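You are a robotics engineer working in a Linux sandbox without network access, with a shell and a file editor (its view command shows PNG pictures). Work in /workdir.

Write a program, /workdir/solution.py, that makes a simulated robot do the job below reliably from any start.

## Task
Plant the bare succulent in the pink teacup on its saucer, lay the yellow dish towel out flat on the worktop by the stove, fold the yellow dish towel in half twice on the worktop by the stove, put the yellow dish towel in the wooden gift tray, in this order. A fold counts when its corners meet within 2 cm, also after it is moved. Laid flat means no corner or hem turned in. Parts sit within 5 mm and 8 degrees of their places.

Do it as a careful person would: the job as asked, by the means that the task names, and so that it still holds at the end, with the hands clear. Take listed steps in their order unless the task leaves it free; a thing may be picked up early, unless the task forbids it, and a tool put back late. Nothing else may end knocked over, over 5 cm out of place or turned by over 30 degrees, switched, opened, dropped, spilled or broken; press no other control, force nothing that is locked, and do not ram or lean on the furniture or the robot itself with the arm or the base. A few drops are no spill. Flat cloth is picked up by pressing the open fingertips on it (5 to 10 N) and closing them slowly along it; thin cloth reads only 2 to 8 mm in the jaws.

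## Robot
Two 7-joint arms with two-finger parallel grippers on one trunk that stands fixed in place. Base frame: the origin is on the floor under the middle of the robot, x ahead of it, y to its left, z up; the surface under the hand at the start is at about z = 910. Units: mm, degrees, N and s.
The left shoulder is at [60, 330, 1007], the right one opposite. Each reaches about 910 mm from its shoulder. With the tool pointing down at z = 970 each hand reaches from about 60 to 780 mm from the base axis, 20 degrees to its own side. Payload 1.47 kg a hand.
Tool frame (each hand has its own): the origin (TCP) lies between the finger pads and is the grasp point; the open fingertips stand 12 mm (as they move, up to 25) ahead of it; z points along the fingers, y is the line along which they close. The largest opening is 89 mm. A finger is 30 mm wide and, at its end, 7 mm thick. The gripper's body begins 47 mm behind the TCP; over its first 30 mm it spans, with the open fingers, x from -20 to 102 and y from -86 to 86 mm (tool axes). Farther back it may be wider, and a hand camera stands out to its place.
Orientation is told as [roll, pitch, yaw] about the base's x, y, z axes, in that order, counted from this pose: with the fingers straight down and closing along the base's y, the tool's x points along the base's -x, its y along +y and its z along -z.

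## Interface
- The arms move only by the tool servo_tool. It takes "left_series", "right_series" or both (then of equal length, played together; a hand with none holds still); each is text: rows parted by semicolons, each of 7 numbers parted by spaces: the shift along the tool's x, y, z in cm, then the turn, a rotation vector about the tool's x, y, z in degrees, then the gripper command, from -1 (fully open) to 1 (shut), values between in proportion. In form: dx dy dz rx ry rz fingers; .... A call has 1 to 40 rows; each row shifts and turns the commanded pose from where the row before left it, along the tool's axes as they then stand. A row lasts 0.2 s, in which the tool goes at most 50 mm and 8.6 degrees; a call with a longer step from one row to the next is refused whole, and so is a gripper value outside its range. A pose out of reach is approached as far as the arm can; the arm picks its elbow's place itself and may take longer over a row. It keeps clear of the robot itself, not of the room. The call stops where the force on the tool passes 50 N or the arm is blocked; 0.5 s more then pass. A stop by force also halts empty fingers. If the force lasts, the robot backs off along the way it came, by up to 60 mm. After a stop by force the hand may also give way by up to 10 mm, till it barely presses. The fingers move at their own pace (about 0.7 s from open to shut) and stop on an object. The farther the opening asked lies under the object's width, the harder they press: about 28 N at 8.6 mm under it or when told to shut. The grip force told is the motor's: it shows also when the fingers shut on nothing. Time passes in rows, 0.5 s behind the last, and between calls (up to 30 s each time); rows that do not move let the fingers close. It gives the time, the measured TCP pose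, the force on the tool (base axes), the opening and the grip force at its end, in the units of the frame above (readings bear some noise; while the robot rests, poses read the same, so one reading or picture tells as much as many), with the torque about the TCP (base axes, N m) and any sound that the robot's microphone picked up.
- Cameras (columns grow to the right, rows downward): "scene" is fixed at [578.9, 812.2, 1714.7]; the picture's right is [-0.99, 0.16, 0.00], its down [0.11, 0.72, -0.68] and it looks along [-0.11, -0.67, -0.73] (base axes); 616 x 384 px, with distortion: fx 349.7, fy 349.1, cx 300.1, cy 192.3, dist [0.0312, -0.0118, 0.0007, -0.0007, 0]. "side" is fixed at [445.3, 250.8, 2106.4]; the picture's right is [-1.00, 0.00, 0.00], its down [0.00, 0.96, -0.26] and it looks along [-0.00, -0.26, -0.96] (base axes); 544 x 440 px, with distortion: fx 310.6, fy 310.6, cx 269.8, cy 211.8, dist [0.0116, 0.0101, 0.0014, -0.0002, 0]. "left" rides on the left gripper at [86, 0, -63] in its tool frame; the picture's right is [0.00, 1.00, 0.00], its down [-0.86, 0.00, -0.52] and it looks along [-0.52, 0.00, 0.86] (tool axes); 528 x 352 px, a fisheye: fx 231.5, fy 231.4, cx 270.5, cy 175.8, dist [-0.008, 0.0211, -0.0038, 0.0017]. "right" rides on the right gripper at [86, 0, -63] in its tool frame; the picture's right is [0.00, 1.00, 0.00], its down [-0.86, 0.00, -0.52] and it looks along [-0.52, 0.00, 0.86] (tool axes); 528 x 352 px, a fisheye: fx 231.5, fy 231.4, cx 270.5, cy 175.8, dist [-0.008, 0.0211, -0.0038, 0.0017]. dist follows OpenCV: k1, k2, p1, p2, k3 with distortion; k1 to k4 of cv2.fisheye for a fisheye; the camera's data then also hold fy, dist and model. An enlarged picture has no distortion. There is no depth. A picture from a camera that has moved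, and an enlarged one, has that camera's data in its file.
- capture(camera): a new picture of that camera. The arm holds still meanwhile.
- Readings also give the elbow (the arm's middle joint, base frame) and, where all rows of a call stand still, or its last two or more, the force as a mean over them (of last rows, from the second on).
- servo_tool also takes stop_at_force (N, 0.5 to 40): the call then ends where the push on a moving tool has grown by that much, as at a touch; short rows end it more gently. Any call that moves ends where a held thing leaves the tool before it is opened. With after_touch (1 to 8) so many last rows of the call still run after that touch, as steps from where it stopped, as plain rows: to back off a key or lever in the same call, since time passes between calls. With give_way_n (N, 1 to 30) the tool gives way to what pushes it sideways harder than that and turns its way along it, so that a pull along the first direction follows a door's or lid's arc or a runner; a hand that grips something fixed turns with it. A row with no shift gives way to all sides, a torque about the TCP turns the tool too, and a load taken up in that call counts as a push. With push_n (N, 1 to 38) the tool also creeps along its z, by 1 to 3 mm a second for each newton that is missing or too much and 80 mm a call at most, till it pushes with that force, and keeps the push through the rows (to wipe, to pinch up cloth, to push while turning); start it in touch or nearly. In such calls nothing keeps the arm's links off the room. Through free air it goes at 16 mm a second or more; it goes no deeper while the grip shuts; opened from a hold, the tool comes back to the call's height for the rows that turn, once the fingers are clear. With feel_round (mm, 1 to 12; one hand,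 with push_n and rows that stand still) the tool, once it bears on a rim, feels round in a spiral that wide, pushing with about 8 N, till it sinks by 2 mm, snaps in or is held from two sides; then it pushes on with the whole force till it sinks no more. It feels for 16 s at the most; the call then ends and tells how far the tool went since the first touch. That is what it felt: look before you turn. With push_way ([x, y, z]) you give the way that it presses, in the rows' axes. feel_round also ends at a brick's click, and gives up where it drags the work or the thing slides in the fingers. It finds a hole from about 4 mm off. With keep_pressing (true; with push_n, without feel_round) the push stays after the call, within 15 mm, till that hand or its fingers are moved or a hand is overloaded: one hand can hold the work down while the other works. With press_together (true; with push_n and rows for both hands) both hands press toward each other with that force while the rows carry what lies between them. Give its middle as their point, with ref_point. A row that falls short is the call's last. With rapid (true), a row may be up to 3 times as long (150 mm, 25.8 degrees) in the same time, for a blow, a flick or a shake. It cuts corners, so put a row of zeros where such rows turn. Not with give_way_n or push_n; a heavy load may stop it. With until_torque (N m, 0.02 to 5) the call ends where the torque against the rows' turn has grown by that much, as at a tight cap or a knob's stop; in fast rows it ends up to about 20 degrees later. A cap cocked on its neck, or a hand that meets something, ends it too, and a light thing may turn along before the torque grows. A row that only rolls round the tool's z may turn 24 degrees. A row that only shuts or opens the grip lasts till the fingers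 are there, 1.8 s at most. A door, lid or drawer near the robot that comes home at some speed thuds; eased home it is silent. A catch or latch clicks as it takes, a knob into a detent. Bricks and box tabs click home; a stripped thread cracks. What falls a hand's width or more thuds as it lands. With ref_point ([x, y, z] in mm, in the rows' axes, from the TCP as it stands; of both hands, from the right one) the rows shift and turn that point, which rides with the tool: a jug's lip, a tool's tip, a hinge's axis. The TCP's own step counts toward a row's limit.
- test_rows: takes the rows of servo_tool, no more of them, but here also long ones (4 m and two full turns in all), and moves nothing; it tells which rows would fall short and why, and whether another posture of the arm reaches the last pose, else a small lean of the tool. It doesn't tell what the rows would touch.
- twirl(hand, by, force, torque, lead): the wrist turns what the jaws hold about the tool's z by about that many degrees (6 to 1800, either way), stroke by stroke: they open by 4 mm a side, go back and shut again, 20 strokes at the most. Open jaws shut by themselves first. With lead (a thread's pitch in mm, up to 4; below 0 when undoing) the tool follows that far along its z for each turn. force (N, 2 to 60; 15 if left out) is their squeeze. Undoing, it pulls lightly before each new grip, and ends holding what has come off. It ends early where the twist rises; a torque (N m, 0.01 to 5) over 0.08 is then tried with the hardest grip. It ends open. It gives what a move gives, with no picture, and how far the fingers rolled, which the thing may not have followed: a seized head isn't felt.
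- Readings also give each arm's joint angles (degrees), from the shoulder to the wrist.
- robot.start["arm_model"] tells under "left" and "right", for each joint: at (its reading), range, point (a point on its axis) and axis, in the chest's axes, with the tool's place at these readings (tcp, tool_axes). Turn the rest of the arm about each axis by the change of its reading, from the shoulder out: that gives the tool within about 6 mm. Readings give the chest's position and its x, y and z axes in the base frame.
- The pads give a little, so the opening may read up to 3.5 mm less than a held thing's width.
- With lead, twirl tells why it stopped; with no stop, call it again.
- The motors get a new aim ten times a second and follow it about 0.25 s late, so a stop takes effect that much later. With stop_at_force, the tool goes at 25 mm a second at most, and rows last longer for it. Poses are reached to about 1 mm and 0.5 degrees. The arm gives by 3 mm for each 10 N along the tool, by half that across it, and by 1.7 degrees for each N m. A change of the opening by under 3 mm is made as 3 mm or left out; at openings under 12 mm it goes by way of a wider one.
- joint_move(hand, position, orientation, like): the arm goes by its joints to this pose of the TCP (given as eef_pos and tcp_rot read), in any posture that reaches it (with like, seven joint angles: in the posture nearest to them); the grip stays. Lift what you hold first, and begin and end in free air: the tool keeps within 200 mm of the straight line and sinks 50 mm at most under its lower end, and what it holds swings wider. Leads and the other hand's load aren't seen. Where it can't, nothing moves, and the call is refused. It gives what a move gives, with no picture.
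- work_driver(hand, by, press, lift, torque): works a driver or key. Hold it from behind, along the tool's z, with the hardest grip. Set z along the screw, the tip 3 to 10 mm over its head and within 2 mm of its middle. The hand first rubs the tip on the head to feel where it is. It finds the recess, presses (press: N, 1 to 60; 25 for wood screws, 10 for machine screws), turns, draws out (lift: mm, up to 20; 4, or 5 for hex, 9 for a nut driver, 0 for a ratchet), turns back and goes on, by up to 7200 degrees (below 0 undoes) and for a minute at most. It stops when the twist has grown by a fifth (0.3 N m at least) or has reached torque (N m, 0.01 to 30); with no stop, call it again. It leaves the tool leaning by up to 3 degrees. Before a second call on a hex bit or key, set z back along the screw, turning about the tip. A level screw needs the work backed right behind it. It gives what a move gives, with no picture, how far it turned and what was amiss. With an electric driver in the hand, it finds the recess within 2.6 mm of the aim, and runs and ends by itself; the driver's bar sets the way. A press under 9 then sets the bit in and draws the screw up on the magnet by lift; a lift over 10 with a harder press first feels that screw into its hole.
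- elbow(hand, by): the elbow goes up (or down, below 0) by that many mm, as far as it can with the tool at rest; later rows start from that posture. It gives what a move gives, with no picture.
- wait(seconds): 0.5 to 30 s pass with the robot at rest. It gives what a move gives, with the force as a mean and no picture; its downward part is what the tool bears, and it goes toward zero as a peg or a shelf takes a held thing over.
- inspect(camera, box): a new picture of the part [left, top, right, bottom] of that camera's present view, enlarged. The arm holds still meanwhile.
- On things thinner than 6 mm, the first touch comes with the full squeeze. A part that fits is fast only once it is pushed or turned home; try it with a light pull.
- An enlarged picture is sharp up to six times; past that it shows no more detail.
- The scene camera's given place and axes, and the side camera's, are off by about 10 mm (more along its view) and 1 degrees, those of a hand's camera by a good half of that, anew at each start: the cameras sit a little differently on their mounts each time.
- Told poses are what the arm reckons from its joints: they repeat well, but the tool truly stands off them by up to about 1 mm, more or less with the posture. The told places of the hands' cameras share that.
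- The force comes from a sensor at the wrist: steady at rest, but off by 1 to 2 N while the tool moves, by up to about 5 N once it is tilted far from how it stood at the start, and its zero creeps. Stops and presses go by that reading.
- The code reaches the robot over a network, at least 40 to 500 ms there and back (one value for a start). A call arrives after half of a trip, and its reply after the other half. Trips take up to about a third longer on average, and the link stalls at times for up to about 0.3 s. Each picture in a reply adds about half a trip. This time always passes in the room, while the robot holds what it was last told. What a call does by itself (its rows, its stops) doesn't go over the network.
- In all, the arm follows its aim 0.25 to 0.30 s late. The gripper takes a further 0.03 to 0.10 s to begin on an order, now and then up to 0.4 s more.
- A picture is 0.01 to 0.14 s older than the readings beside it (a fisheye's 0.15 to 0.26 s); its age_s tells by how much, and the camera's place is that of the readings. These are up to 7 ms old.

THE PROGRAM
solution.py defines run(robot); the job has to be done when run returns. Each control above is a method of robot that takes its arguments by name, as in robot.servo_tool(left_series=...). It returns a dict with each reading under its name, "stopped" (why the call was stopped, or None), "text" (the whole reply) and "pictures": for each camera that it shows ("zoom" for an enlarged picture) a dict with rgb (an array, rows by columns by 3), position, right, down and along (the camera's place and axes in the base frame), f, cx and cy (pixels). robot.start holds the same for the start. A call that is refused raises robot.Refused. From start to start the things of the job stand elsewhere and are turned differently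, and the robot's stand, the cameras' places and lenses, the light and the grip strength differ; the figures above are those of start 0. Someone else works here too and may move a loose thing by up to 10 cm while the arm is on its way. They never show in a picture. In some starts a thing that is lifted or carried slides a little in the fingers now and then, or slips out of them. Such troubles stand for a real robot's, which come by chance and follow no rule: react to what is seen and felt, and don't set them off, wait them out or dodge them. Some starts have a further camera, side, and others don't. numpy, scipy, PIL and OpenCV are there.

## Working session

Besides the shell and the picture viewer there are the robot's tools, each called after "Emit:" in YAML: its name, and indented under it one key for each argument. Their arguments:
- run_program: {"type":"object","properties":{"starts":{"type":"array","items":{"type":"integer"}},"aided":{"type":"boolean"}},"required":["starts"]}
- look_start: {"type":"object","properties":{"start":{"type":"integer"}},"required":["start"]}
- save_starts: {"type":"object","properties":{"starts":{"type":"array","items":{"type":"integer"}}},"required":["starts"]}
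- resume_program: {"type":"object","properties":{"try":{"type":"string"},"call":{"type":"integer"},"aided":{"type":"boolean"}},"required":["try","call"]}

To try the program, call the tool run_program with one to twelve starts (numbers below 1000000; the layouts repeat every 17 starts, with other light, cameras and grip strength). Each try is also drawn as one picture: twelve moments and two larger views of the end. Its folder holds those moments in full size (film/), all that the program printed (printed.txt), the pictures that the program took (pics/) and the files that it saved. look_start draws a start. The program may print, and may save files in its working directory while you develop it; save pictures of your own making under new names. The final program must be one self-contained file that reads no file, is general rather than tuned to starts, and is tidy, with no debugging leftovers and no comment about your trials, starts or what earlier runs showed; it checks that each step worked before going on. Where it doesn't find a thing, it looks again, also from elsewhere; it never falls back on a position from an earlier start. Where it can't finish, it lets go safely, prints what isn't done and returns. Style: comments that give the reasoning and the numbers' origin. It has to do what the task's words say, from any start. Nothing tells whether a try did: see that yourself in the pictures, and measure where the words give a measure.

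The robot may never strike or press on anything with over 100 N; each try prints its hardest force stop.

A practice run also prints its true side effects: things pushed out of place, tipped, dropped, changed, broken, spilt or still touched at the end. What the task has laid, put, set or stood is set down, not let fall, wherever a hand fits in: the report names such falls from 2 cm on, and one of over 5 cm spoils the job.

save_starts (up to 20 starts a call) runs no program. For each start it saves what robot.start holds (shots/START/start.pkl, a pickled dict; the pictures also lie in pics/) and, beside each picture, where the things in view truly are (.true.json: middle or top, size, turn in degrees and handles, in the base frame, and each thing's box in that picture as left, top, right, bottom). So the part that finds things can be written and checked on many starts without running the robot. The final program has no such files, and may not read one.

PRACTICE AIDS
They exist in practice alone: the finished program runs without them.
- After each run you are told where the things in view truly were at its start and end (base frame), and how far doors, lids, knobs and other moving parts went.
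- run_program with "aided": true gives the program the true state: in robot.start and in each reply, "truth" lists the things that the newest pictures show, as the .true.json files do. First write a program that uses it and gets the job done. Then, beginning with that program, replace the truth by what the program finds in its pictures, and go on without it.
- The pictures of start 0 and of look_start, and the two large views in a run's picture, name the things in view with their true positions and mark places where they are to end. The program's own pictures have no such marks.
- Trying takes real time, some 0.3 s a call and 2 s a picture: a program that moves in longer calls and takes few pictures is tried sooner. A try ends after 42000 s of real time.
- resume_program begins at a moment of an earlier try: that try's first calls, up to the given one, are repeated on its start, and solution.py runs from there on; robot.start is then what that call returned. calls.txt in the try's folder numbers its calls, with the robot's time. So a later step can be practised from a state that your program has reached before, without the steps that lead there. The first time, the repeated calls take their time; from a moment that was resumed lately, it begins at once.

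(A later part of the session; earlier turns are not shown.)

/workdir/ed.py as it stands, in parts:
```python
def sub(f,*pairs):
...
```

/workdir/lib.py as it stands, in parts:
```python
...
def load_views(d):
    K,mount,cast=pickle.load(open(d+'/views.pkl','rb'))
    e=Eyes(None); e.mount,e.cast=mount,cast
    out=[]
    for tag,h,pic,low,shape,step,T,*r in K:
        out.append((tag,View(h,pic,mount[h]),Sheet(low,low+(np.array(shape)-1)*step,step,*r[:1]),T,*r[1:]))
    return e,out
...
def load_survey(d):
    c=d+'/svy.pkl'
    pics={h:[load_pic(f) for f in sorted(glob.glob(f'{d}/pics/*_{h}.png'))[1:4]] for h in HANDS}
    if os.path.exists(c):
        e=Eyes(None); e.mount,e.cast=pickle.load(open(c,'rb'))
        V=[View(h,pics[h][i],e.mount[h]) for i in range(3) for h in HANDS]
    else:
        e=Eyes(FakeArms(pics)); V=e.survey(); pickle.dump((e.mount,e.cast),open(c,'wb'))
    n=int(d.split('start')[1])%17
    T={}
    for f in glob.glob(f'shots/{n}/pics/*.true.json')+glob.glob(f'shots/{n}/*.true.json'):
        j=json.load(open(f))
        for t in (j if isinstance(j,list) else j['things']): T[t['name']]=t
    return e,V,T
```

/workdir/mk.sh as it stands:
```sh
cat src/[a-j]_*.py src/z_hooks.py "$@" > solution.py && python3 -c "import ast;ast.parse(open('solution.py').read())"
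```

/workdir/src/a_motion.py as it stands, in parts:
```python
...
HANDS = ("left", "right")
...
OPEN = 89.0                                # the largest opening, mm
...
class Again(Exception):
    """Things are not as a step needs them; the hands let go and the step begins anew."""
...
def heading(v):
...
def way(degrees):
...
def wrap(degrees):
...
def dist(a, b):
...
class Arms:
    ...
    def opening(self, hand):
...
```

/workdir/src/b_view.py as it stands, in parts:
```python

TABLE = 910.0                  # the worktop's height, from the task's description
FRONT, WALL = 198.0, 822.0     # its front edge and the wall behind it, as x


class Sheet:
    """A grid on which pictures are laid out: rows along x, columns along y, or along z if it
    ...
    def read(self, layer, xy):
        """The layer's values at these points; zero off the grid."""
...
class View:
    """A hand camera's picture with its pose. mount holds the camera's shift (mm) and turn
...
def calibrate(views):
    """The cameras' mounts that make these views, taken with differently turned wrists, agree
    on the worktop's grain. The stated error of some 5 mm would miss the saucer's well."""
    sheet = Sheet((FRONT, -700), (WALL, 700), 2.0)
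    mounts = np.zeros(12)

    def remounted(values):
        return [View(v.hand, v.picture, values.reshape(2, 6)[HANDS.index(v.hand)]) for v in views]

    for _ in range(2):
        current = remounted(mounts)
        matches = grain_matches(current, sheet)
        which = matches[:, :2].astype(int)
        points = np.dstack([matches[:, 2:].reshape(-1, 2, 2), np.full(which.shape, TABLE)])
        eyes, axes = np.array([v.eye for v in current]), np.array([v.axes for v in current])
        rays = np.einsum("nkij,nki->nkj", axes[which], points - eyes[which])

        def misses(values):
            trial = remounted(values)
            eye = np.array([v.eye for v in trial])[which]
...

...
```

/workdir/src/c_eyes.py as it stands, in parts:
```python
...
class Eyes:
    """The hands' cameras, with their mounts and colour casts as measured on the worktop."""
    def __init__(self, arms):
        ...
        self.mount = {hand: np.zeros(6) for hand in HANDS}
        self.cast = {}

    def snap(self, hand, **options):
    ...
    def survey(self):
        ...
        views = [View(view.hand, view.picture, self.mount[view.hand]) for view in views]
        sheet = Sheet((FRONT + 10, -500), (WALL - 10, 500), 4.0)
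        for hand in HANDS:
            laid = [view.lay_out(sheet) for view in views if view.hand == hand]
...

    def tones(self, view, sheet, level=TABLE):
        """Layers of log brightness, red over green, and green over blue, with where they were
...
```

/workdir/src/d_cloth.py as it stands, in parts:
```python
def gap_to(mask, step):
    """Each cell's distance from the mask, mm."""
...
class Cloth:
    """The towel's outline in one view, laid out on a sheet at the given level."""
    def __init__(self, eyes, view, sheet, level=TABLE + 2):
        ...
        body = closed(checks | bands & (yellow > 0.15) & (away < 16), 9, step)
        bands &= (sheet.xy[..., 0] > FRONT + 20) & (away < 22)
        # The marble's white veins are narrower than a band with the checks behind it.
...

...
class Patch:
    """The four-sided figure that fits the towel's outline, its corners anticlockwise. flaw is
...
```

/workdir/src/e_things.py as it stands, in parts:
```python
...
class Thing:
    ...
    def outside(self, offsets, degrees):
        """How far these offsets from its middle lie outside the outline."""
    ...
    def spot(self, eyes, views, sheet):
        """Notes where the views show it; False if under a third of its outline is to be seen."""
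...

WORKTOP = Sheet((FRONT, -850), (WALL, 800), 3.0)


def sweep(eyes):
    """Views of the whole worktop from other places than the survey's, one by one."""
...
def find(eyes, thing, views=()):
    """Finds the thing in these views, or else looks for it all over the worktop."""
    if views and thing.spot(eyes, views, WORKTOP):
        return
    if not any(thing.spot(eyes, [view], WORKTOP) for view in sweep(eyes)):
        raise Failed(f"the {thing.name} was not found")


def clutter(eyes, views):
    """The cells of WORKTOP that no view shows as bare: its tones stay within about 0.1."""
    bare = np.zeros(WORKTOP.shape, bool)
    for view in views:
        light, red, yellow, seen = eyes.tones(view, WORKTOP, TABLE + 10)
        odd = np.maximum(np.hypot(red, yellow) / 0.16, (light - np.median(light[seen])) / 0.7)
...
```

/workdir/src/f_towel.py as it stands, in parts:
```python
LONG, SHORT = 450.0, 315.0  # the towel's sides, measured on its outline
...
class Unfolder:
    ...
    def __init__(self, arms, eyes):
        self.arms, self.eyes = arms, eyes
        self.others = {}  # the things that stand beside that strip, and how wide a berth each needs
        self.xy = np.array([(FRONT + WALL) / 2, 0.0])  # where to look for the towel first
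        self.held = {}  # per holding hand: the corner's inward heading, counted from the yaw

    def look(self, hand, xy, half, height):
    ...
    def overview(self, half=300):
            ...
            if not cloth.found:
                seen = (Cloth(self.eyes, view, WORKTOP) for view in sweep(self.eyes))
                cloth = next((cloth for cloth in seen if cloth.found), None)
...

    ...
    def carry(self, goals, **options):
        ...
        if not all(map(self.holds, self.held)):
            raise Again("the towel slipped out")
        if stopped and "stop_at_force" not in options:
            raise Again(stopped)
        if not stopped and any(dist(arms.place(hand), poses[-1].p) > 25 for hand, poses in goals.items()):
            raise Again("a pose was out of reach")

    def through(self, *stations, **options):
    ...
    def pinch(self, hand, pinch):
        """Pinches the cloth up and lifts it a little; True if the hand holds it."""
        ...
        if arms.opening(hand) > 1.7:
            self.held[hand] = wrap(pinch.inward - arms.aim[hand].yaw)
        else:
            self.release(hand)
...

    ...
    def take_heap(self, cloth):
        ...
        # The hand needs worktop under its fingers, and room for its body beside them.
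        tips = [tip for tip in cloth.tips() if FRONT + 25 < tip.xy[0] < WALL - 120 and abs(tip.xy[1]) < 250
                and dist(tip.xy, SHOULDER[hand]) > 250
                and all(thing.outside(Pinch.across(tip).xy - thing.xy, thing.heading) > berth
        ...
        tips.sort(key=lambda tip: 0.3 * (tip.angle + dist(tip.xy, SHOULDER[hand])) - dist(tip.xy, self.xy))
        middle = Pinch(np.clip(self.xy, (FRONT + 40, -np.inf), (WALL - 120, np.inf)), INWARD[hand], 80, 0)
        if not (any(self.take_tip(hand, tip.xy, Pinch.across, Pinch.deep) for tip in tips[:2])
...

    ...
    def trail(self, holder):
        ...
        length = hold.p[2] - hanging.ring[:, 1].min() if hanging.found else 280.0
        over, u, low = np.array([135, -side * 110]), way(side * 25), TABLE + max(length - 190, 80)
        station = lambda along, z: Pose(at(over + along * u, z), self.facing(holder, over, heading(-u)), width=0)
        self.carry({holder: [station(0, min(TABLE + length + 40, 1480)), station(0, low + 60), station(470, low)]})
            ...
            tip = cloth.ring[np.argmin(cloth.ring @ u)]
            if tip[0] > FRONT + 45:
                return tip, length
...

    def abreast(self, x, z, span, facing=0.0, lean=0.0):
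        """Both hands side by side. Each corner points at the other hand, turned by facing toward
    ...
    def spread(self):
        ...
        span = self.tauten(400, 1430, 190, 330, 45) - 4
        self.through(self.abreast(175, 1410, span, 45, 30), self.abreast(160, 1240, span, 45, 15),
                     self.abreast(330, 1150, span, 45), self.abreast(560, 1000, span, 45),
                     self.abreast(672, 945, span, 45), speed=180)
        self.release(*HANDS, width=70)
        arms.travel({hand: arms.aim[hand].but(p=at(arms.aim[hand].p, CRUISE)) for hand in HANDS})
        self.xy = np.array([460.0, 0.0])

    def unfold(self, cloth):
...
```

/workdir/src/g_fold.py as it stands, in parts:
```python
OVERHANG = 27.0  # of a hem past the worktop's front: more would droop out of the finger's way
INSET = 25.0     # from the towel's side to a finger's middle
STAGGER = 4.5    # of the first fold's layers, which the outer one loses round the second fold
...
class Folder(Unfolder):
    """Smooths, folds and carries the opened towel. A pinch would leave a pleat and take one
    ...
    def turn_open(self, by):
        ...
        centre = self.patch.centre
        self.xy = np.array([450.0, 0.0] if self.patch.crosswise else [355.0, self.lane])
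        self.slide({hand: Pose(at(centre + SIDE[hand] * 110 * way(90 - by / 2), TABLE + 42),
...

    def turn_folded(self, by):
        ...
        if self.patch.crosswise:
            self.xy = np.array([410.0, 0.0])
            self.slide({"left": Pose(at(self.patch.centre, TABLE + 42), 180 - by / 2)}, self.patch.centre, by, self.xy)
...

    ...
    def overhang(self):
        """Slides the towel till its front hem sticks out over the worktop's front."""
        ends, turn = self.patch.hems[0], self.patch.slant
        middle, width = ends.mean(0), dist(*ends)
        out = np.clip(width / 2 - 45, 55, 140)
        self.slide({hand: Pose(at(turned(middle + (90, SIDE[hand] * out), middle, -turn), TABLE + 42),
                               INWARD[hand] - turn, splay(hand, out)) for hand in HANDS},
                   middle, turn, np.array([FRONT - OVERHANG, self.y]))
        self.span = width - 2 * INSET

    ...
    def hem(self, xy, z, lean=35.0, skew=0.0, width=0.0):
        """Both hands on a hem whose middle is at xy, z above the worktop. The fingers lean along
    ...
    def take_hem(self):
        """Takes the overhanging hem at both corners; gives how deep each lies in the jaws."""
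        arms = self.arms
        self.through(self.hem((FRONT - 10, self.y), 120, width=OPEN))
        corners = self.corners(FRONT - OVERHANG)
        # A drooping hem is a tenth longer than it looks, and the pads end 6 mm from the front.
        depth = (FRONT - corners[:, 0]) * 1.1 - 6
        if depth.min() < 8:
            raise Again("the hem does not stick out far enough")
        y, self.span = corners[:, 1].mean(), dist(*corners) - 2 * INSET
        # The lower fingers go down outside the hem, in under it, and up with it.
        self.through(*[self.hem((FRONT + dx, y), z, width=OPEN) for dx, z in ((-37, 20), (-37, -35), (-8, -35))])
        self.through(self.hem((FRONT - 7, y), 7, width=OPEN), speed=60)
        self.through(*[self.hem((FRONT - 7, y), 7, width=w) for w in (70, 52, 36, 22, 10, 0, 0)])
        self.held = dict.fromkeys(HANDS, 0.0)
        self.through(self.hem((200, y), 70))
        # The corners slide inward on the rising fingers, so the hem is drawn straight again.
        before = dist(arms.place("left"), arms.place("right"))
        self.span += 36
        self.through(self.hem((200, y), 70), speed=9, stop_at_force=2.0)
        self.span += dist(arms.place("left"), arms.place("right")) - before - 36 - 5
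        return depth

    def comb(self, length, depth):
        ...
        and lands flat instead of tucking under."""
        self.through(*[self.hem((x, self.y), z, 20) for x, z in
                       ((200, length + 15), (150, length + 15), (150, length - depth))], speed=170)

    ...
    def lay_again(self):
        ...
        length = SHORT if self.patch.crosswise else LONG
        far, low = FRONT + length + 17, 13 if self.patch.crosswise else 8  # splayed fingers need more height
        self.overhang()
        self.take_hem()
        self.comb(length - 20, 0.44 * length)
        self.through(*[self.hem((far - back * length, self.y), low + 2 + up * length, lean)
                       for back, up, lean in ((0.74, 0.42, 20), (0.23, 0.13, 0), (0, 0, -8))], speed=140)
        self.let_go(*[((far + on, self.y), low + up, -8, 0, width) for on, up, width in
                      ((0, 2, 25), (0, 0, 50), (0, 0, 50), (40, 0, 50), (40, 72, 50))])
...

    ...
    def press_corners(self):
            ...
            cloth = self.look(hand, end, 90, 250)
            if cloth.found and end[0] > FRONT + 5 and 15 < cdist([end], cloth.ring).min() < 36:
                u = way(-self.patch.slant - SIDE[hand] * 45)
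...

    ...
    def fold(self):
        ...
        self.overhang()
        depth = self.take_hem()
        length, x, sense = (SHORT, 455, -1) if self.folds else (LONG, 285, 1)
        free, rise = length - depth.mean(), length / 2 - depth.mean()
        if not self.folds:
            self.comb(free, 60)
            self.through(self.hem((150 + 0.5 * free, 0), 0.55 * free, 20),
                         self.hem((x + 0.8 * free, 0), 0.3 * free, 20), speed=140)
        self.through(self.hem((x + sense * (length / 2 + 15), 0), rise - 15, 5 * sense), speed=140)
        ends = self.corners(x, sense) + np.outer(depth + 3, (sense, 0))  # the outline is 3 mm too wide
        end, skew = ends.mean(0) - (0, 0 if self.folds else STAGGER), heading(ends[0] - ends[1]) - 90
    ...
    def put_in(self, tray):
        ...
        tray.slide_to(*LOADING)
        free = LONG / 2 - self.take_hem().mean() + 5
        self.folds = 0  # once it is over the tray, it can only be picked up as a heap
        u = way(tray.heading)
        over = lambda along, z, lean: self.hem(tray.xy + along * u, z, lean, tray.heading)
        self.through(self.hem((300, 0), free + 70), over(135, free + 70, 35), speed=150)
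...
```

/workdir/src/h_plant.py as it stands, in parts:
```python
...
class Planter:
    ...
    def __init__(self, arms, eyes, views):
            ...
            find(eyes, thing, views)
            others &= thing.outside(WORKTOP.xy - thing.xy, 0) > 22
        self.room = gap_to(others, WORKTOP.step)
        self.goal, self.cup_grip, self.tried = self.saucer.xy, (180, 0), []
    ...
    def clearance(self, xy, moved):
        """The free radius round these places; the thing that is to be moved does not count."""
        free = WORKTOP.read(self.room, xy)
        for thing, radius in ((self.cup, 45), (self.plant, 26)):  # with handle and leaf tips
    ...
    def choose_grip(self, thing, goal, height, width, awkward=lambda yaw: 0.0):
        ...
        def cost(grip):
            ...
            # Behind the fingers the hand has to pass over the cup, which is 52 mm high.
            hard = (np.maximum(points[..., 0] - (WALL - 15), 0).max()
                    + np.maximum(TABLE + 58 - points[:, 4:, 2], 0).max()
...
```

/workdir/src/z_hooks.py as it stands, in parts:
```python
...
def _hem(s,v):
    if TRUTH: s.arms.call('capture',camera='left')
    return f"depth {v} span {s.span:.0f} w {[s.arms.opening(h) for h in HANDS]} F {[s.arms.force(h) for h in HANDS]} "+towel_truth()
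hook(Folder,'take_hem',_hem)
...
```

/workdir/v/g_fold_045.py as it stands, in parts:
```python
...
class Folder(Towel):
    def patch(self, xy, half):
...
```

```bash
cd /workdir && python3 - <<'E'
from ed import sub
sub('src/b_view.py',
('''TABLE = 910.0                  # the worktop's height, from the task's description
FRONT, WALL = 198.0, 822.0     # its front edge and the wall behind it, as x
''','''TABLE = 910.0  # the worktop's height, from the robot's description
'''),
("    sheet = Sheet((FRONT, -700), (WALL, 700), 2.0)\n","    sheet = Sheet((198, -700), (822, 700), 2.0)  # as far as the views overlap\n"))
sub('src/c_eyes.py',
('''        self.cast = {}
''','''        self.cast = {hand: np.zeros(3) for hand in HANDS}
        self.front = self.wall = None  # the x of the worktop's front edge and of the wall behind it
        self.worktop = None            # a sheet between the two, as wide as the hands reach
'''),
('''        sheet = Sheet((FRONT + 10, -500), (WALL - 10, 500), 4.0)
''','''        self.find_edges(views)
        sheet = Sheet((self.front + 10, -500), (self.wall - 10, 500), 4.0)
'''),
('''    def tones(self''','''    def find_edges(self, views):
        """Going away from the robot, the brightness peaks at the white trim of the worktop's front
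        and steps up at the wall. Blur shifts these by 1.5 and 3 mm."""
        sheet = Sheet((80, -400), (950, 400), 1.0)
        layers = [self.tones(view, sheet) for view in views]
        profile = np.nanmedian(np.hstack([np.where(seen, light, np.nan) for light, _, _, seen in layers]), axis=1)
        x = sheet.xy[:, 0, 0]
        self.front = x[np.argmin(ndimage.gaussian_filter1d(profile, 8, order=2) * (x < 400))] - 1.5
        self.wall = x[np.argmax(ndimage.gaussian_filter1d(profile, 3, order=1) * (x > self.front + 550))] - 3
        self.worktop = Sheet((self.front, -850), (self.wall, 800), 3.0)

    def tones(self'''))
sub('src/d_cloth.py',("> FRONT + 20)","> eyes.front + 20)"))
sub('src/e_things.py',
('''WORKTOP = Sheet((FRONT, -850), (WALL, 800), 3.0)


''',''),
("thing.spot(eyes, views, WORKTOP)","thing.spot(eyes, views, eyes.worktop)"),
("thing.spot(eyes, [view], WORKTOP)","thing.spot(eyes, [view], eyes.worktop)"),
("The cells of WORKTOP that","The worktop's cells that"),
("np.zeros(WORKTOP.shape, bool)","np.zeros(eyes.worktop.shape, bool)"),
("eyes.tones(view, WORKTOP,","eyes.tones(view, eyes.worktop,"))
sub('src/f_towel.py',
('''        self.others = {}  # the things that stand beside that strip, and how wide a berth each needs
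        self.xy = np.array([(FRONT + WALL) / 2, 0.0])  # where to look for the towel first
        self.held = {}  # per holding hand: the corner's inward heading, counted from the yaw
''','''        self.others = {}                  # the things beside that strip, and the berth that each needs
        self.xy = np.array([510.0, 0.0])  # where to look for the towel first: the strip's middle
        self.held = {}                    # per holding hand: the corner's inward heading, from the yaw
        self.thinnest = 0.0               # the least opening at which the jaws have all their layers

    @property
    def front(self):
        return self.eyes.front
'''),
("Cloth(self.eyes, view, WORKTOP)","Cloth(self.eyes, view, self.eyes.worktop)"),
('''            raise Again("the towel slipped out")
''','''            raise Again("the towel slipped out")
        if any(arms.opening(hand) < self.thinnest for hand in self.held):
            raise Again("a layer of the towel slipped out")
'''),
('''            self.held[hand] = wrap(pinch.inward - arms.aim[hand].yaw)
''','''            self.held[hand], self.thinnest = wrap(pinch.inward - arms.aim[hand].yaw), 0.0
'''),
('''        tips = [tip for tip in cloth.tips() if FRONT + 25 < tip.xy[0] < WALL - 120 and abs(tip.xy[1]) < 250
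''','''        near, far = self.front + 25, self.eyes.wall - 120
        tips = [tip for tip in cloth.tips() if near < tip.xy[0] < far and abs(tip.xy[1]) < 250
'''),
("np.clip(self.xy, (FRONT + 40, -np.inf), (WALL - 120, np.inf))","(np.clip(self.xy[0], near + 15, far), self.xy[1])"),
("        over, u, low = np.array([135, -side * 110]), way(side * 25), TABLE + max(length - 190, 80)\n","        over, u, low = np.array([self.front - 63, -side * 110]), way(side * 25), TABLE + max(length - 190, 80)\n"),
("tip[0] > FRONT + 45","tip[0] > self.front + 45"),
('''        self.through(self.abreast(175, 1410, span, 45, 30), self.abreast(160, 1240, span, 45, 15),
                     self.abreast(330, 1150, span, 45), self.abreast(560, 1000, span, 45),
                     self.abreast(672, 945, span, 45), speed=180)
''','''        self.through(*[self.abreast(self.front + dx, z, span, 45, lean) for dx, z, lean in (
            (-23, 1410, 30), (-38, 1240, 15), (132, 1150, 0), (362, 1000, 0), (474, 945, 0))], speed=180)
'''),
("        self.xy = np.array([460.0, 0.0])\n","        self.xy = np.array([self.front + 262, 0.0])\n"))
sub('src/g_fold.py',
('''INSET = 25.0 ''','''DEPTH = 21.0     # of that hem in the jaws, whose pads end 6 mm short of the worktop
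INSET = 25.0 '''),
('''        """Slides the towel till its front hem sticks out over the worktop's front."""
        ends, turn = self.patch.hems[0], self.patch.slant
        middle, width = ends.mean(0), dist(*ends)
''','''        """Slides the towel till its front hem sticks out over the worktop's front. The hem may be
        bowed, so it counts where the fingers will take it."""
        ends, inward, along = self.patch.hems[0], way(-self.patch.slant), way(90 - self.patch.slant)
        offsets = self.cloth.ring - ends[:, None]
        ends = ends + np.outer([(near[np.abs(near @ along) < INSET + 15] @ inward).min() for near in offsets], inward)
        middle, width, turn = ends.mean(0), dist(*ends), 90 - heading(ends[0] - ends[1])
'''),
("np.array([FRONT - OVERHANG, self.y])","np.array([self.front - OVERHANG, self.y])"),
('''        """Takes the overhanging hem at both corners; gives how deep each lies in the jaws."""
        arms = self.arms
        self.through(self.hem((FRONT - 10, self.y), 120, width=OPEN))
        corners = self.corners(FRONT - OVERHANG)
        # A drooping hem is a tenth longer than it looks, and the pads end 6 mm from the front.
        depth = (FRONT - corners[:, 0]) * 1.1 - 6
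        if depth.min() < 8:
''','''        """Takes the overhanging hem at both corners."""
        arms, front = self.arms, self.front
        self.through(self.hem((front - 10, self.y), 120, width=OPEN))
        corners = self.corners(front - OVERHANG)
        if corners[:, 0].max() > front - 10:  # a drooping corner looks up to 15 mm shorter
'''),
("self.hem((FRONT + dx, y), z, width=OPEN)","self.hem((front + dx, y), z, width=OPEN)"),
("self.hem((FRONT - 7, y), 7, width=OPEN)","self.hem((front - 7, y), 7, width=OPEN)"),
("self.hem((FRONT - 7, y), 7, width=w)","self.hem((front - 7, y), 7, width=w)"),
('''        self.held = dict.fromkeys(HANDS, 0.0)
        self.through(self.hem((200, y), 70))
''','''        # Two layers read 2.4 mm or more and four 4.3. One that drops out is hidden under the rest,
        # but takes 1 mm off the reading.
        self.held, self.thinnest = dict.fromkeys(HANDS, 0.0), (0.0, 2.2, 3.8)[self.folds]
        self.through(self.hem((front + 2, y), 70))
'''),
("        self.through(self.hem((200, y), 70), speed=9","        self.through(self.hem((front + 2, y), 70), speed=9"),
("        return depth\n",""),
('''        self.through(*[self.hem((x, self.y), z, 20) for x, z in
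                       ((200, length + 15), (150, length + 15), (150, length - depth))], speed=170)''',
'''        self.through(*[self.hem((self.front + dx, self.y), z, 20) for dx, z in
                       ((2, length + 15), (-48, length + 15), (-48, length - depth))], speed=170)'''),
("        far, low = FRONT + length + 17, 13 if self.patch.crosswise else 8  # splayed fingers need more height\n",
 "        far = self.front + length + 17\n        low = 13 if self.patch.crosswise else 8  # splayed fingers need more height\n"),
("end[0] > FRONT + 5","end[0] > self.front + 5"),
('''        depth = self.take_hem()
        length, x, sense = (SHORT, 455, -1) if self.folds else (LONG, 285, 1)
        free, rise = length - depth.mean(), length / 2 - depth.mean()
''','''        self.take_hem()
        # x is where the lying corners will be, and sense the way from them to the crease.
        length, x, sense = (SHORT, self.front + 257, -1) if self.folds else (LONG, self.front + 87, 1)
        free, rise = length - DEPTH, length / 2 - DEPTH
'''),
("self.hem((150 + 0.5 * free, 0)","self.hem((self.front - 48 + 0.5 * free, 0)"),
("self.corners(x, sense) + np.outer(depth + 3, (sense, 0))","self.corners(x, sense) + (sense * (DEPTH + 3), 0)"),
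('''        free = LONG / 2 - self.take_hem().mean() + 5
        self.folds = 0  # once it is over the tray, it can only be picked up as a heap
        u = way(tray.heading)
''','''        self.take_hem()
        self.folds = 0  # once it is over the tray, it can only be picked up as a heap
        free, u = LONG / 2 - DEPTH + 2, way(tray.heading)
'''),
("np.array([450.0, 0.0] if self.patch.crosswise else [355.0, self.lane])","np.array([self.front + 252, 0] if self.patch.crosswise else [self.front + 157, self.lane])"),
("self.xy = np.array([410.0, 0.0])","self.xy = np.array([self.front + 212, 0.0])"))
sub('src/h_plant.py',
("thing.outside(WORKTOP.xy - thing.xy, 0)","thing.outside(eyes.worktop.xy - thing.xy, 0)"),
("gap_to(others, WORKTOP.step)","gap_to(others, eyes.worktop.step)"),
("WORKTOP.read(self.room, xy)","self.eyes.worktop.read(self.room, xy)"),
("(WALL - 15)","(self.eyes.wall - 15)"))
sub('lib.py',("e=Eyes(None); e.mount,e.cast=mount,cast","e=Eyes(None); e.mount,e.cast=mount,cast; e.front,e.wall=198.,822."),
("        V=[View(h,pics[h][i],e.mount[h]) for i in range(3) for h in HANDS]\n","        V=[View(h,pics[h][i],e.mount[h]) for i in range(3) for h in HANDS]; e.find_edges(V)\n"))
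sub('src/z_hooks.py',("f\"depth {v} span","f\"depth [0 0] span"))
E
grep -n "FRONT\|WALL\|WORKTOP" src/[a-j]_*.py; cat > t28.py <<'E'
from lib import *
from multiprocessing import Pool
def one(d):
    e,V,T=load_survey(d); r=(e.front,e.wall)
    e,V=load_views(d); out=[]
    for tag,view,sheet,T,*_ in V:
        if not any(k in tag for k in('is_flat','fold')): continue
        c=Cloth(e,view,sheet)
        if c.area<30000: continue
        f=Folder(None,e); f.cloth,f.patch=c,Patch(c); got=[]
        f.slide=lambda poses,mid,turn,goal: got.extend([mid,turn]); f.overhang()
        out.append((d[5:8]+'_'+d[14:],tag[:3],round((got[0]-f.patch.hems[0].mean(0))[0],1),round(got[1]-f.patch.slant,1),round(f.patch.flaw)))
    return r,out
if __name__=='__main__':
    R=Pool(8).map(one,sorted(glob.glob('runs/056_*'))); print([r[0] for r in R]); O=sum([r[1] for r in R],[])
    A=np.array([o[2:] for o in O]); g=A[A[:,2]<12]; print('neat',len(g),g.mean(0),g.std(0),g.min(0),g.max(0)); print([tuple(map(str,o)) for o in O if o[4]>=12 and abs(o[2])>6])
E
python3 t28.py
```

```text
[(np.float64(199.5), np.float64(821.0)), (np.float64(196.5), np.float64(820.0)), (np.float64(199.5), np.float64(822.0)), (np.float64(197.5), np.float64(820.0)), (np.float64(197.5), np.float64(822.0)), (np.float64(197.5), np.float64(820.0)), (np.float64(199.5), np.float64(821.0)), (np.float64(196.5), np.float64(822.0)), (np.float64(197.5), np.float64(822.0)), (np.float64(198.5), np.float64(822.0)), (np.float64(199.5), np.float64(824.0)), (np.float64(198.5), np.float64(821.0))]
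neat 62 [-0.46  0.08  6.6 ] [1.5  0.34 2.02] [-6.  -0.5  3. ] [ 2.2  1.1 11. ]
[('056_19', '97i', '-9.8', '-5.3', '18'), ('056_19', '102', '-8.7', '-4.0', '34'), ('056_20', '80i', '-7.4', '2.1', '47'), ('056_20', '158', '12.5', '1.4', '50'), ('056_20', '174', '10.0', '1.6', '56'), ('056_20', '179', '9.6', '1.6', '54'), ('056_20', '196', '9.4', '1.5', '53'), ('056_20', '216', '6.1', '1.1', '58'), ('056_23', '122', '-7.4', '-2.3', '62'), ('056_23', '125', '-10.4', '-2.6', '59'), ('056_24', '77i', '-6.7', '-6.1', '33'), ('056_25', '90i', '-6.2', '-5.1', '35'), ('056_26', '255', '14.4', '-1.2', '28'), ('056_26', '272', '6.9', '0.2', '36'), ('056_26', '277', '6.5', '0.1', '35'), ('056_28', '74i', '-22.5', '-8.4', '42'), ('056_28', '79i', '-21.9', '-8.0', '44'), ('056_31', '91i', '-7.2', '-0.4', '30'), ('056_33', '81i', '-9.6', '-5.1', '49')]
```

```bash
cd /workdir && wc -l src/*.py && cat src/a_motion.py src/b_view.py
```

```text
   256 src/a_motion.py
   124 src/b_view.py
    84 src/c_eyes.py
     8 src/cal3.py
     2 src/cal6.py
   140 src/d_cloth.py
    23 src/e1.py
    34 src/e10.py
    15 src/e11.py
    78 src/e12.py
    22 src/e13.py
    11 src/e14.py
    15 src/e15.py
    15 src/e16.py
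    42 src/e17.py
    19 src/e18.py
     2 src/e19.py
    14 src/e2.py
    17 src/e20.py
    14 src/e21.py
    21 src/e22.py
    18 src/e23.py
    53 src/e24.py
    29 src/e25.py
    13 src/e26.py
    22 src/e27.py
    22 src/e28.py
    10 src/e29.py
    15 src/e3.py
    28 src/e30.py
    23 src/e31.py
     9 src/e32.py
    35 src/e33.py
    11 src/e34.py
     6 src/e35.py
    16 src/e4.py
    19 src/e5.py
    15 src/e6.py
    43 src/e7.py
    17 src/e8.py
    15 src/e9.py
    97 src/e_things.py
   289 src/f_towel.py
   289 src/g_fold.py
   272 src/h_plant.py
    60 src/i_tray.py
    82 src/j_main.py
     4 src/p1.py
    45 src/x_debug.py
    19 src/x_exp.py
    50 src/xlib.py
    48 src/y_dev.py
   128 src/z_hooks.py
  2758 total
from contextlib import suppress

import cv2
import numpy as np
from scipy import ndimage
from scipy.optimize import least_squares
from scipy.spatial.distance import cdist
from scipy.spatial.transform import Rotation
from scipy.stats import theilslopes

HANDS = ("left", "right")
OTHER = {"left": "right", "right": "left"}
SHOULDER = {"left": np.array([60.0, 330.0]), "right": np.array([60.0, -330.0])}
FINGERS_DOWN = np.diag([-1.0, 1.0, -1.0])  # the tool's axes at roll = pitch = yaw = 0
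OPEN = 89.0                                # the largest opening, mm
UP = np.array([0.0, 0.0, 1.0])
SIDE = {"left": 1.0, "right": -1.0}        # the sign of y on each hand's own side
INWARD = {"left": 270.0, "right": 90.0}    # the yaw at which the cameras face each other
CRUISE = 1090.0                            # a TCP height that clears all but the far clutter


    """Things are not as a step needs them; the hands let go and the step begins anew."""


class Failed(Exception):
    """A step that could not be done; the text says why."""


def persist(step, let_go, done=None, tries=6):
    """Does the step till it runs through or, if it has a test, till that passes."""
    trouble = "it did not come out right"
    for left in range(tries, -1, -1):
        try:
            if done and done():
                return
            if left:
                step()
                if not done:
                    return
        except Again as error:
            trouble = str(error)
            let_go()
    raise Failed(trouble)


def unit(v):
    v = np.asarray(v, float)
    return v / max(np.linalg.norm(v), 1e-9)


def heading(v):
    return float(np.degrees(np.arctan2(v[1], v[0])))


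def way(degrees):
    return np.array([np.cos(np.radians(degrees)), np.sin(np.radians(degrees))])


def wrap(degrees):
    return (degrees + 180.0) % 360.0 - 180.0


def at(xy, z):
    return np.array([xy[0], xy[1], z], float)


def dist(a, b):
    return float(np.linalg.norm(np.asarray(a, float) - np.asarray(b, float)))


class Pose:
    """A tool pose with its opening.

    yaw is where the hand's camera faces with the fingers down (the jaws close across that
    way), and is not wrapped, so that it also says which way round the wrist goes. lean is a
    level vector: the fingers swing out toward it by its length in degrees.
    """

    def __init__(self, p, yaw, lean=(0.0, 0.0), width=OPEN):
        self.p, self.yaw = np.array(p, float), float(yaw)
        self.lean, self.width = np.array(lean, float), float(width)

    def but(self, **changes):
        return Pose(**{**vars(self), **changes})

    def shifted(self, by):
        return self.but(p=self.p + by)

    def toward(self, other, share):
        return Pose(**{k: v + (getattr(other, k) - v) * share for k, v in vars(self).items()})

    @property
    def axes(self):
        swing = Rotation.from_rotvec([self.lean[1], -self.lean[0], 0.0], degrees=True)
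        return (swing * Rotation.from_euler("z", self.yaw, degrees=True)).as_matrix() @ FINGERS_DOWN


def wrist_yaw(hand, xy, yaw):
    """The turn of this yaw that the wrist has: its stops lie where the camera faces away
    from the shoulder, so it covers the one full turn from that heading on."""
    out = heading(np.asarray(xy[:2]) - SHOULDER[hand])
    return out + (yaw - out) % 360.0


def stretch(hand, pose):
    """How far the wrist's bend would lie from the shoulder. By the arm's model the bend is
    247 mm behind the TCP and 76 mm beside the tool's axis, and the straight arm spans 649 mm."""
    z = pose.axes[:, 2]
    back = pose.p - 247 * z - at(SHOULDER[hand], 1007)
    return float(np.hypot(back @ z, np.linalg.norm(np.cross(back, z)) - 76))


def in_reach(hand, pose, toward=None):
    """The pose with the least lean that brings it well within reach. The lean is along the
    tool's x unless a heading is given, so that both fingertips stay level."""
    for degrees in range(0, 81, 2):
        for side in (way(pose.yaw), -way(pose.yaw)) if toward is None else (way(toward),):
            leaned = pose.but(lean=pose.lean + degrees * side)
            if stretch(hand, leaned) < 628:
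                return leaned
    return pose


def raised(hand, pose):
    """A high pose within reach: the fingers lean away from the shoulder as far as it takes."""
    return in_reach(hand, pose, heading(pose.p[:2] - SHOULDER[hand]))


def parked(hand):
    return Pose((270, SIDE[hand] * 400, 1200), INWARD[hand])


class Arms:
    """Turns poses in the base frame into rows, and keeps the newest readings."""

    def __init__(self, robot):
        self.robot, self.now = robot, robot.start
        self.aim = {}
        for hand in HANDS:
            held = self.now[hand + "_grip_force"] > 5
            self.aim[hand] = self.measured(hand, 0.0 if held else self.opening(hand))

    def call(self, name, **arguments):
        reply = getattr(self.robot, name)(**arguments)
        if "left_eef_pos" in reply:
            self.now = reply
        return reply

    def axes(self, hand):
        turn = Rotation.from_euler("xyz", self.now[hand + "_tcp_rot"], degrees=True)
        return turn.as_matrix() @ FINGERS_DOWN

    def place(self, hand):
        return np.array(self.now[hand + "_eef_pos"], float)

    def opening(self, hand):
        return float(self.now[hand + "_gripper_width"])

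    def force(self, hand):
        return np.array(self.now[hand + "_wrist_force"], float)

    def measured(self, hand, width):
        axes, p = self.axes(hand), self.place(hand)
        lean = unit(axes[:2, 2]) * np.degrees(np.arccos(np.clip(-axes[2, 2], -1, 1)))
        turn = Pose(p, 0, lean).axes.T @ axes
        yaw = -heading(turn[:2, 0])
        # The last joint reads zero with the camera facing the shoulder; it settles the turn.
        last = self.now[hand + "_joint angles"][6] * (1 if hand == "left" else -1)
        rough = heading(p[:2] - SHOULDER[hand]) + 180 + last
        return Pose(p, rough + wrap(yaw - rough), lean, width)

    def plan(self, goals, speed, turn_rate, least_rows):
        """Poses row by row through the goals, the hands in step."""
        track = {hand: [self.aim[hand]] for hand in goals}
        for leg in zip(*goals.values()):
            rows = least_rows
            for hand, goal in zip(goals, leg):
                start = track[hand][-1]
                turn = abs(goal.yaw - start.yaw) + dist(goal.lean, start.lean)
                rows = max(rows, dist(goal.p, start.p) / (0.2 * speed), turn / (0.2 * turn_rate))
            rows = int(np.ceil(rows - 0.005))
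            for hand, goal in zip(goals, leg):
                start = track[hand][-1]
                track[hand] += [start.toward(goal, (i + 1) / rows) for i in range(rows)]
        return track

    @staticmethod
    def series(poses):
        rows = []
        for a, b in zip(poses, poses[1:]):
            shift = a.axes.T @ (b.p - a.p) / 10
            turn = Rotation.from_matrix(a.axes.T @ b.axes).as_rotvec(degrees=True)
            grip = np.clip(1 - 2 * b.width / OPEN, -1, 1)
            rows.append(" ".join(f"{v:.4f}" for v in (*shift, *turn, grip)))
        return "; ".join(rows)

    def move(self, goals, speed=230.0, turn_rate=42.0, least_rows=1, **options):
        """Moves the hands through their goals ({hand: pose or list of poses}); True if all
        arrived. The default paces are just under a row's limits of 50 mm and 8.6 degrees."""
        goals = {h: g if isinstance(g, list) else [g] for h, g in goals.items()}
        track = self.plan(goals, speed, turn_rate, least_rows)
        rows = len(next(iter(track.values()))) - 1
        for first in range(0, rows, 40):
            part = {hand: poses[first:first + 41] for hand, poses in track.items()}
            reply = self.call("servo_tool", **options,
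                              **{h + "_series": self.series(p) for h, p in part.items()})
            arrived = not reply["stopped"]
            for hand, poses in part.items():
                real = self.measured(hand, poses[-1].width)
                arrived &= dist(real.p, poses[-1].p) < 8 or "push_n" in options
                # Rows count from the commanded pose, from which a loaded arm stands off.
                loaded = np.linalg.norm(self.force(hand)) > 3 and not options
                self.aim[hand] = poses[-1] if arrived and loaded else real
            if not arrived:
                return False
        return True

    def askew(self, hand):
        """Near a joint's stop the arm swings its elbow out, and leaves it there till the forearm
        comes down on the worktop. With the elbow on top the third joint reads zero."""
        return abs(self.now[hand + "_joint angles"][2]) > 40

    def straighten(self, hand, pose):
        """Takes a pose in free air by the joints, with the elbow on top."""
        out = heading(pose.p[:2] - SHOULDER[hand])
        like = [-SIDE[hand] * out, 0, 0, 90, 0, 90, SIDE[hand] * (pose.yaw - out - 180)]
        turn = Rotation.from_matrix(pose.axes @ FINGERS_DOWN).as_euler("xyz", degrees=True)
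        with suppress(self.robot.Refused):  # then the arm goes on as it stands
            self.call("joint_move", hand=hand, position=pose.p.tolist(), orientation=turn.tolist(), like=like)
        self.aim[hand] = self.measured(hand, self.aim[hand].width)

    def arch(self, hand, goal):
        """The way up, across and down to the goal, never low over the things."""
        start = self.aim[hand]
        level = max(CRUISE, min(start.p[2], goal.p[2]))
        return [raised(hand, pose.but(p=at(pose.p, max(pose.p[2], level)))) for pose in (start, goal)] + [goal]

    def travel(self, goals):
        """Takes empty hands to their goals ({hand: pose}); True if all arrived."""
        for short in (False, True):
            if short or any(map(self.askew, goals)):
                tops = {hand: self.arch(hand, goal)[:2] for hand, goal in goals.items()}
                self.move(tops, least_rows=0)
                for hand in goals:
                    if (short or self.askew(hand)) and self.place(hand)[2] > CRUISE - 20:
                        self.straighten(hand, tops[hand][1])
            arrived = self.move({hand: self.arch(hand, goal) for hand, goal in goals.items()}, least_rows=0)
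            if arrived or self.now["stopped"]:
                break
        return arrived

    def touch(self, hand, depth, force=3.0, speed=25.0):
        """Lowers the hand till it meets something; False if nothing came within the depth."""
        self.move({hand: self.aim[hand].shifted(-depth * UP)}, speed, stop_at_force=force)
        return bool(self.now["stopped"])


TABLE = 910.0  # the worktop's height, from the robot's description


class Sheet:
    """A grid on which pictures are laid out: rows along x, columns along y, or along z if it
    stands upright."""

    def __init__(self, low, high, step, upright=False):
        self.low, self.step, self.upright = np.array(low, float), step, upright
        self.shape = tuple(np.round((np.array(high) - self.low) / step).astype(int) + 1)
        self.xy = self.point(np.moveaxis(np.indices(self.shape), 0, -1))

    @classmethod
    def around(cls, centre, half, step):
        return cls(np.asarray(centre[:2]) - half, np.asarray(centre[:2]) + half, step)

    def point(self, cell):
        return self.low + np.asarray(cell) * self.step

    def read(self, layer, xy):
        """The layer's values at these points; zero off the grid."""
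        cells = np.moveaxis((np.asarray(xy) - self.low) / self.step, -1, 0)
        flat = ndimage.map_coordinates(layer.astype(np.float32), cells.reshape(2, -1), order=1)
        return flat.reshape(cells.shape[1:])


class View:
    """A hand camera's picture with its pose. mount holds the camera's shift (mm) and turn
    (degrees) on the hand, in its own axes, against the place that the robot tells. Only the
    part down to lowest (rad under the axis) is used: the fingertips begin at 0.15."""

    def __init__(self, hand, picture, mount, lowest=0.13):
        self.hand, self.picture, self.rgb = hand, picture, np.asarray(picture["rgb"])
        self.lowest = lowest
        told = np.array([picture[k] for k in ("right", "down", "along")], float).T
        self.axes = told @ Rotation.from_rotvec(mount[3:], degrees=True).as_matrix()
        self.eye = np.array(picture["position"], float) + told @ mount[:3]
        self.focal = np.array([picture["f"], picture.get("fy", picture["f"])], float)
        self.middle = np.array([picture["cx"], picture["cy"]], float)

    def pixel(self, points):
        """Where the points lie in the picture, and whether they show there."""
        local = (np.asarray(points, float) - self.eye) @ self.axes
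        across = np.maximum(np.linalg.norm(local[..., :2], axis=-1, keepdims=True), 1e-9)
        angle = np.arctan2(across, local[..., 2:])
        if self.picture.get("model") == "fisheye":
            radius = angle * np.polyval([*self.picture["dist"][::-1], 1.0], angle ** 2)
        else:
            radius = np.tan(np.minimum(angle, 1.5))
        side = local[..., :2] / across
        uv = self.middle + self.focal * radius * side
        inside = (uv >= 1).all(-1) & (uv <= np.array(self.rgb.shape[1::-1]) - 2).all(-1)
        # The lens goes dark from 1.08 rad out.
        return uv, inside & (angle[..., 0] < 1.05) & ((angle * side)[..., 1] < self.lowest)

    def lay_out(self, sheet, level=TABLE):
        """The picture as seen square on to the sheet, true for what lies at that level."""
        points = np.dstack([sheet.xy, np.full(sheet.shape, level)])
        uv, seen = self.pixel(points[..., [0, 2, 1]] if sheet.upright else points)
        return cv2.remap(self.rgb, uv.astype(np.float32), None, cv2.INTER_LINEAR), seen


def grain_matches(views, sheet):
    """Pairs of places at which two views put the same patch of the worktop's grain."""
    half, search = 16, 11  # cells of 2 mm: 64 mm patches, and twice the mounts' stated error
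    grains = []
    for view in views:
        rgb, seen = view.lay_out(sheet)
        grey = np.log(rgb.mean(2, dtype=np.float32) + 10)
        # Only the dark top itself lies at a known height: not its glare, nor what stands on it.
        level = cv2.GaussianBlur(grey, (0, 0), 3)
        seen &= (level < np.median(level[seen]) + 0.5) & (vividness(rgb) < 0.3)
        clear = ndimage.minimum_filter(seen, 2 * half + 5, mode="constant")
        grains.append((cv2.GaussianBlur(grey, (0, 0), 0.8) - level, clear))
    found, edge = [], half + search
    for i, j in zip(*np.triu_indices(len(views), 1)):
        (one, clear), (two, clear_too) = grains[i], grains[j]
        spots = np.argwhere((clear & clear_too)[edge:-edge:half, edge:-edge:half]) * half + edge
        for r, c in spots:
            score = cv2.matchTemplate(two[r - edge:r + edge + 1, c - edge:c + edge + 1],
                                      one[r - half:r + half + 1, c - half:c + half + 1],
                                      cv2.TM_CCOEFF_NORMED)
            y, x = np.unravel_index(score.argmax(), score.shape)
            if score[y, x] > 0.55 and 0 < min(y, x) and max(y, x) < 2 * search:
                slope = np.array(np.gradient(score[y - 1:y + 2, x - 1:x + 2]))[:, 1, 1]
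                bend = np.array([np.diff(score[y - 1:y + 2, x], 2), np.diff(score[y, x - 1:x + 2], 2)])
                shift = np.array([y, x]) - search - slope / np.minimum(bend[:, 0], -1e-6)
                found.append((i, j, *sheet.point((r, c)), *sheet.point(shift + (r, c))))
    return np.array(found).reshape(-1, 6)


def vividness(rgb):
    smooth = cv2.GaussianBlur(rgb.astype(np.float32), (0, 0), 1.5)
    return np.ptp(smooth, axis=2) / (smooth.max(2) + 40)


def calibrate(views):
    """The cameras' mounts that make these views, taken with differently turned wrists, agree
    on the worktop's grain. The stated error of some 5 mm would miss the saucer's well."""
    sheet = Sheet((198, -700), (822, 700), 2.0)  # as far as the views overlap
    mounts = np.zeros(12)

    def remounted(values):
        return [View(v.hand, v.picture, values.reshape(2, 6)[HANDS.index(v.hand)]) for v in views]

    for _ in range(2):
        current = remounted(mounts)
        matches = grain_matches(current, sheet)
        which = matches[:, :2].astype(int)
        points = np.dstack([matches[:, 2:].reshape(-1, 2, 2), np.full(which.shape, TABLE)])
        eyes, axes = np.array([v.eye for v in current]), np.array([v.axes for v in current])
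        rays = np.einsum("nkij,nki->nkj", axes[which], points - eyes[which])

        def misses(values):
            trial = remounted(values)
            eye = np.array([v.eye for v in trial])[which]
            ray = np.einsum("nkij,nkj->nki", np.array([v.axes for v in trial])[which], rays)
            hit = eye + ray * (TABLE - eye[..., 2:]) / ray[..., 2:]
            return np.r_[(hit[:, 0, :2] - hit[:, 1, :2]).ravel(), values / np.tile([6, 6, 6, .6, .6, .6], 2)]

        mounts = least_squares(misses, mounts, loss="cauchy", f_scale=1.0).x
    return dict(zip(HANDS, mounts.reshape(2, 6)))
```

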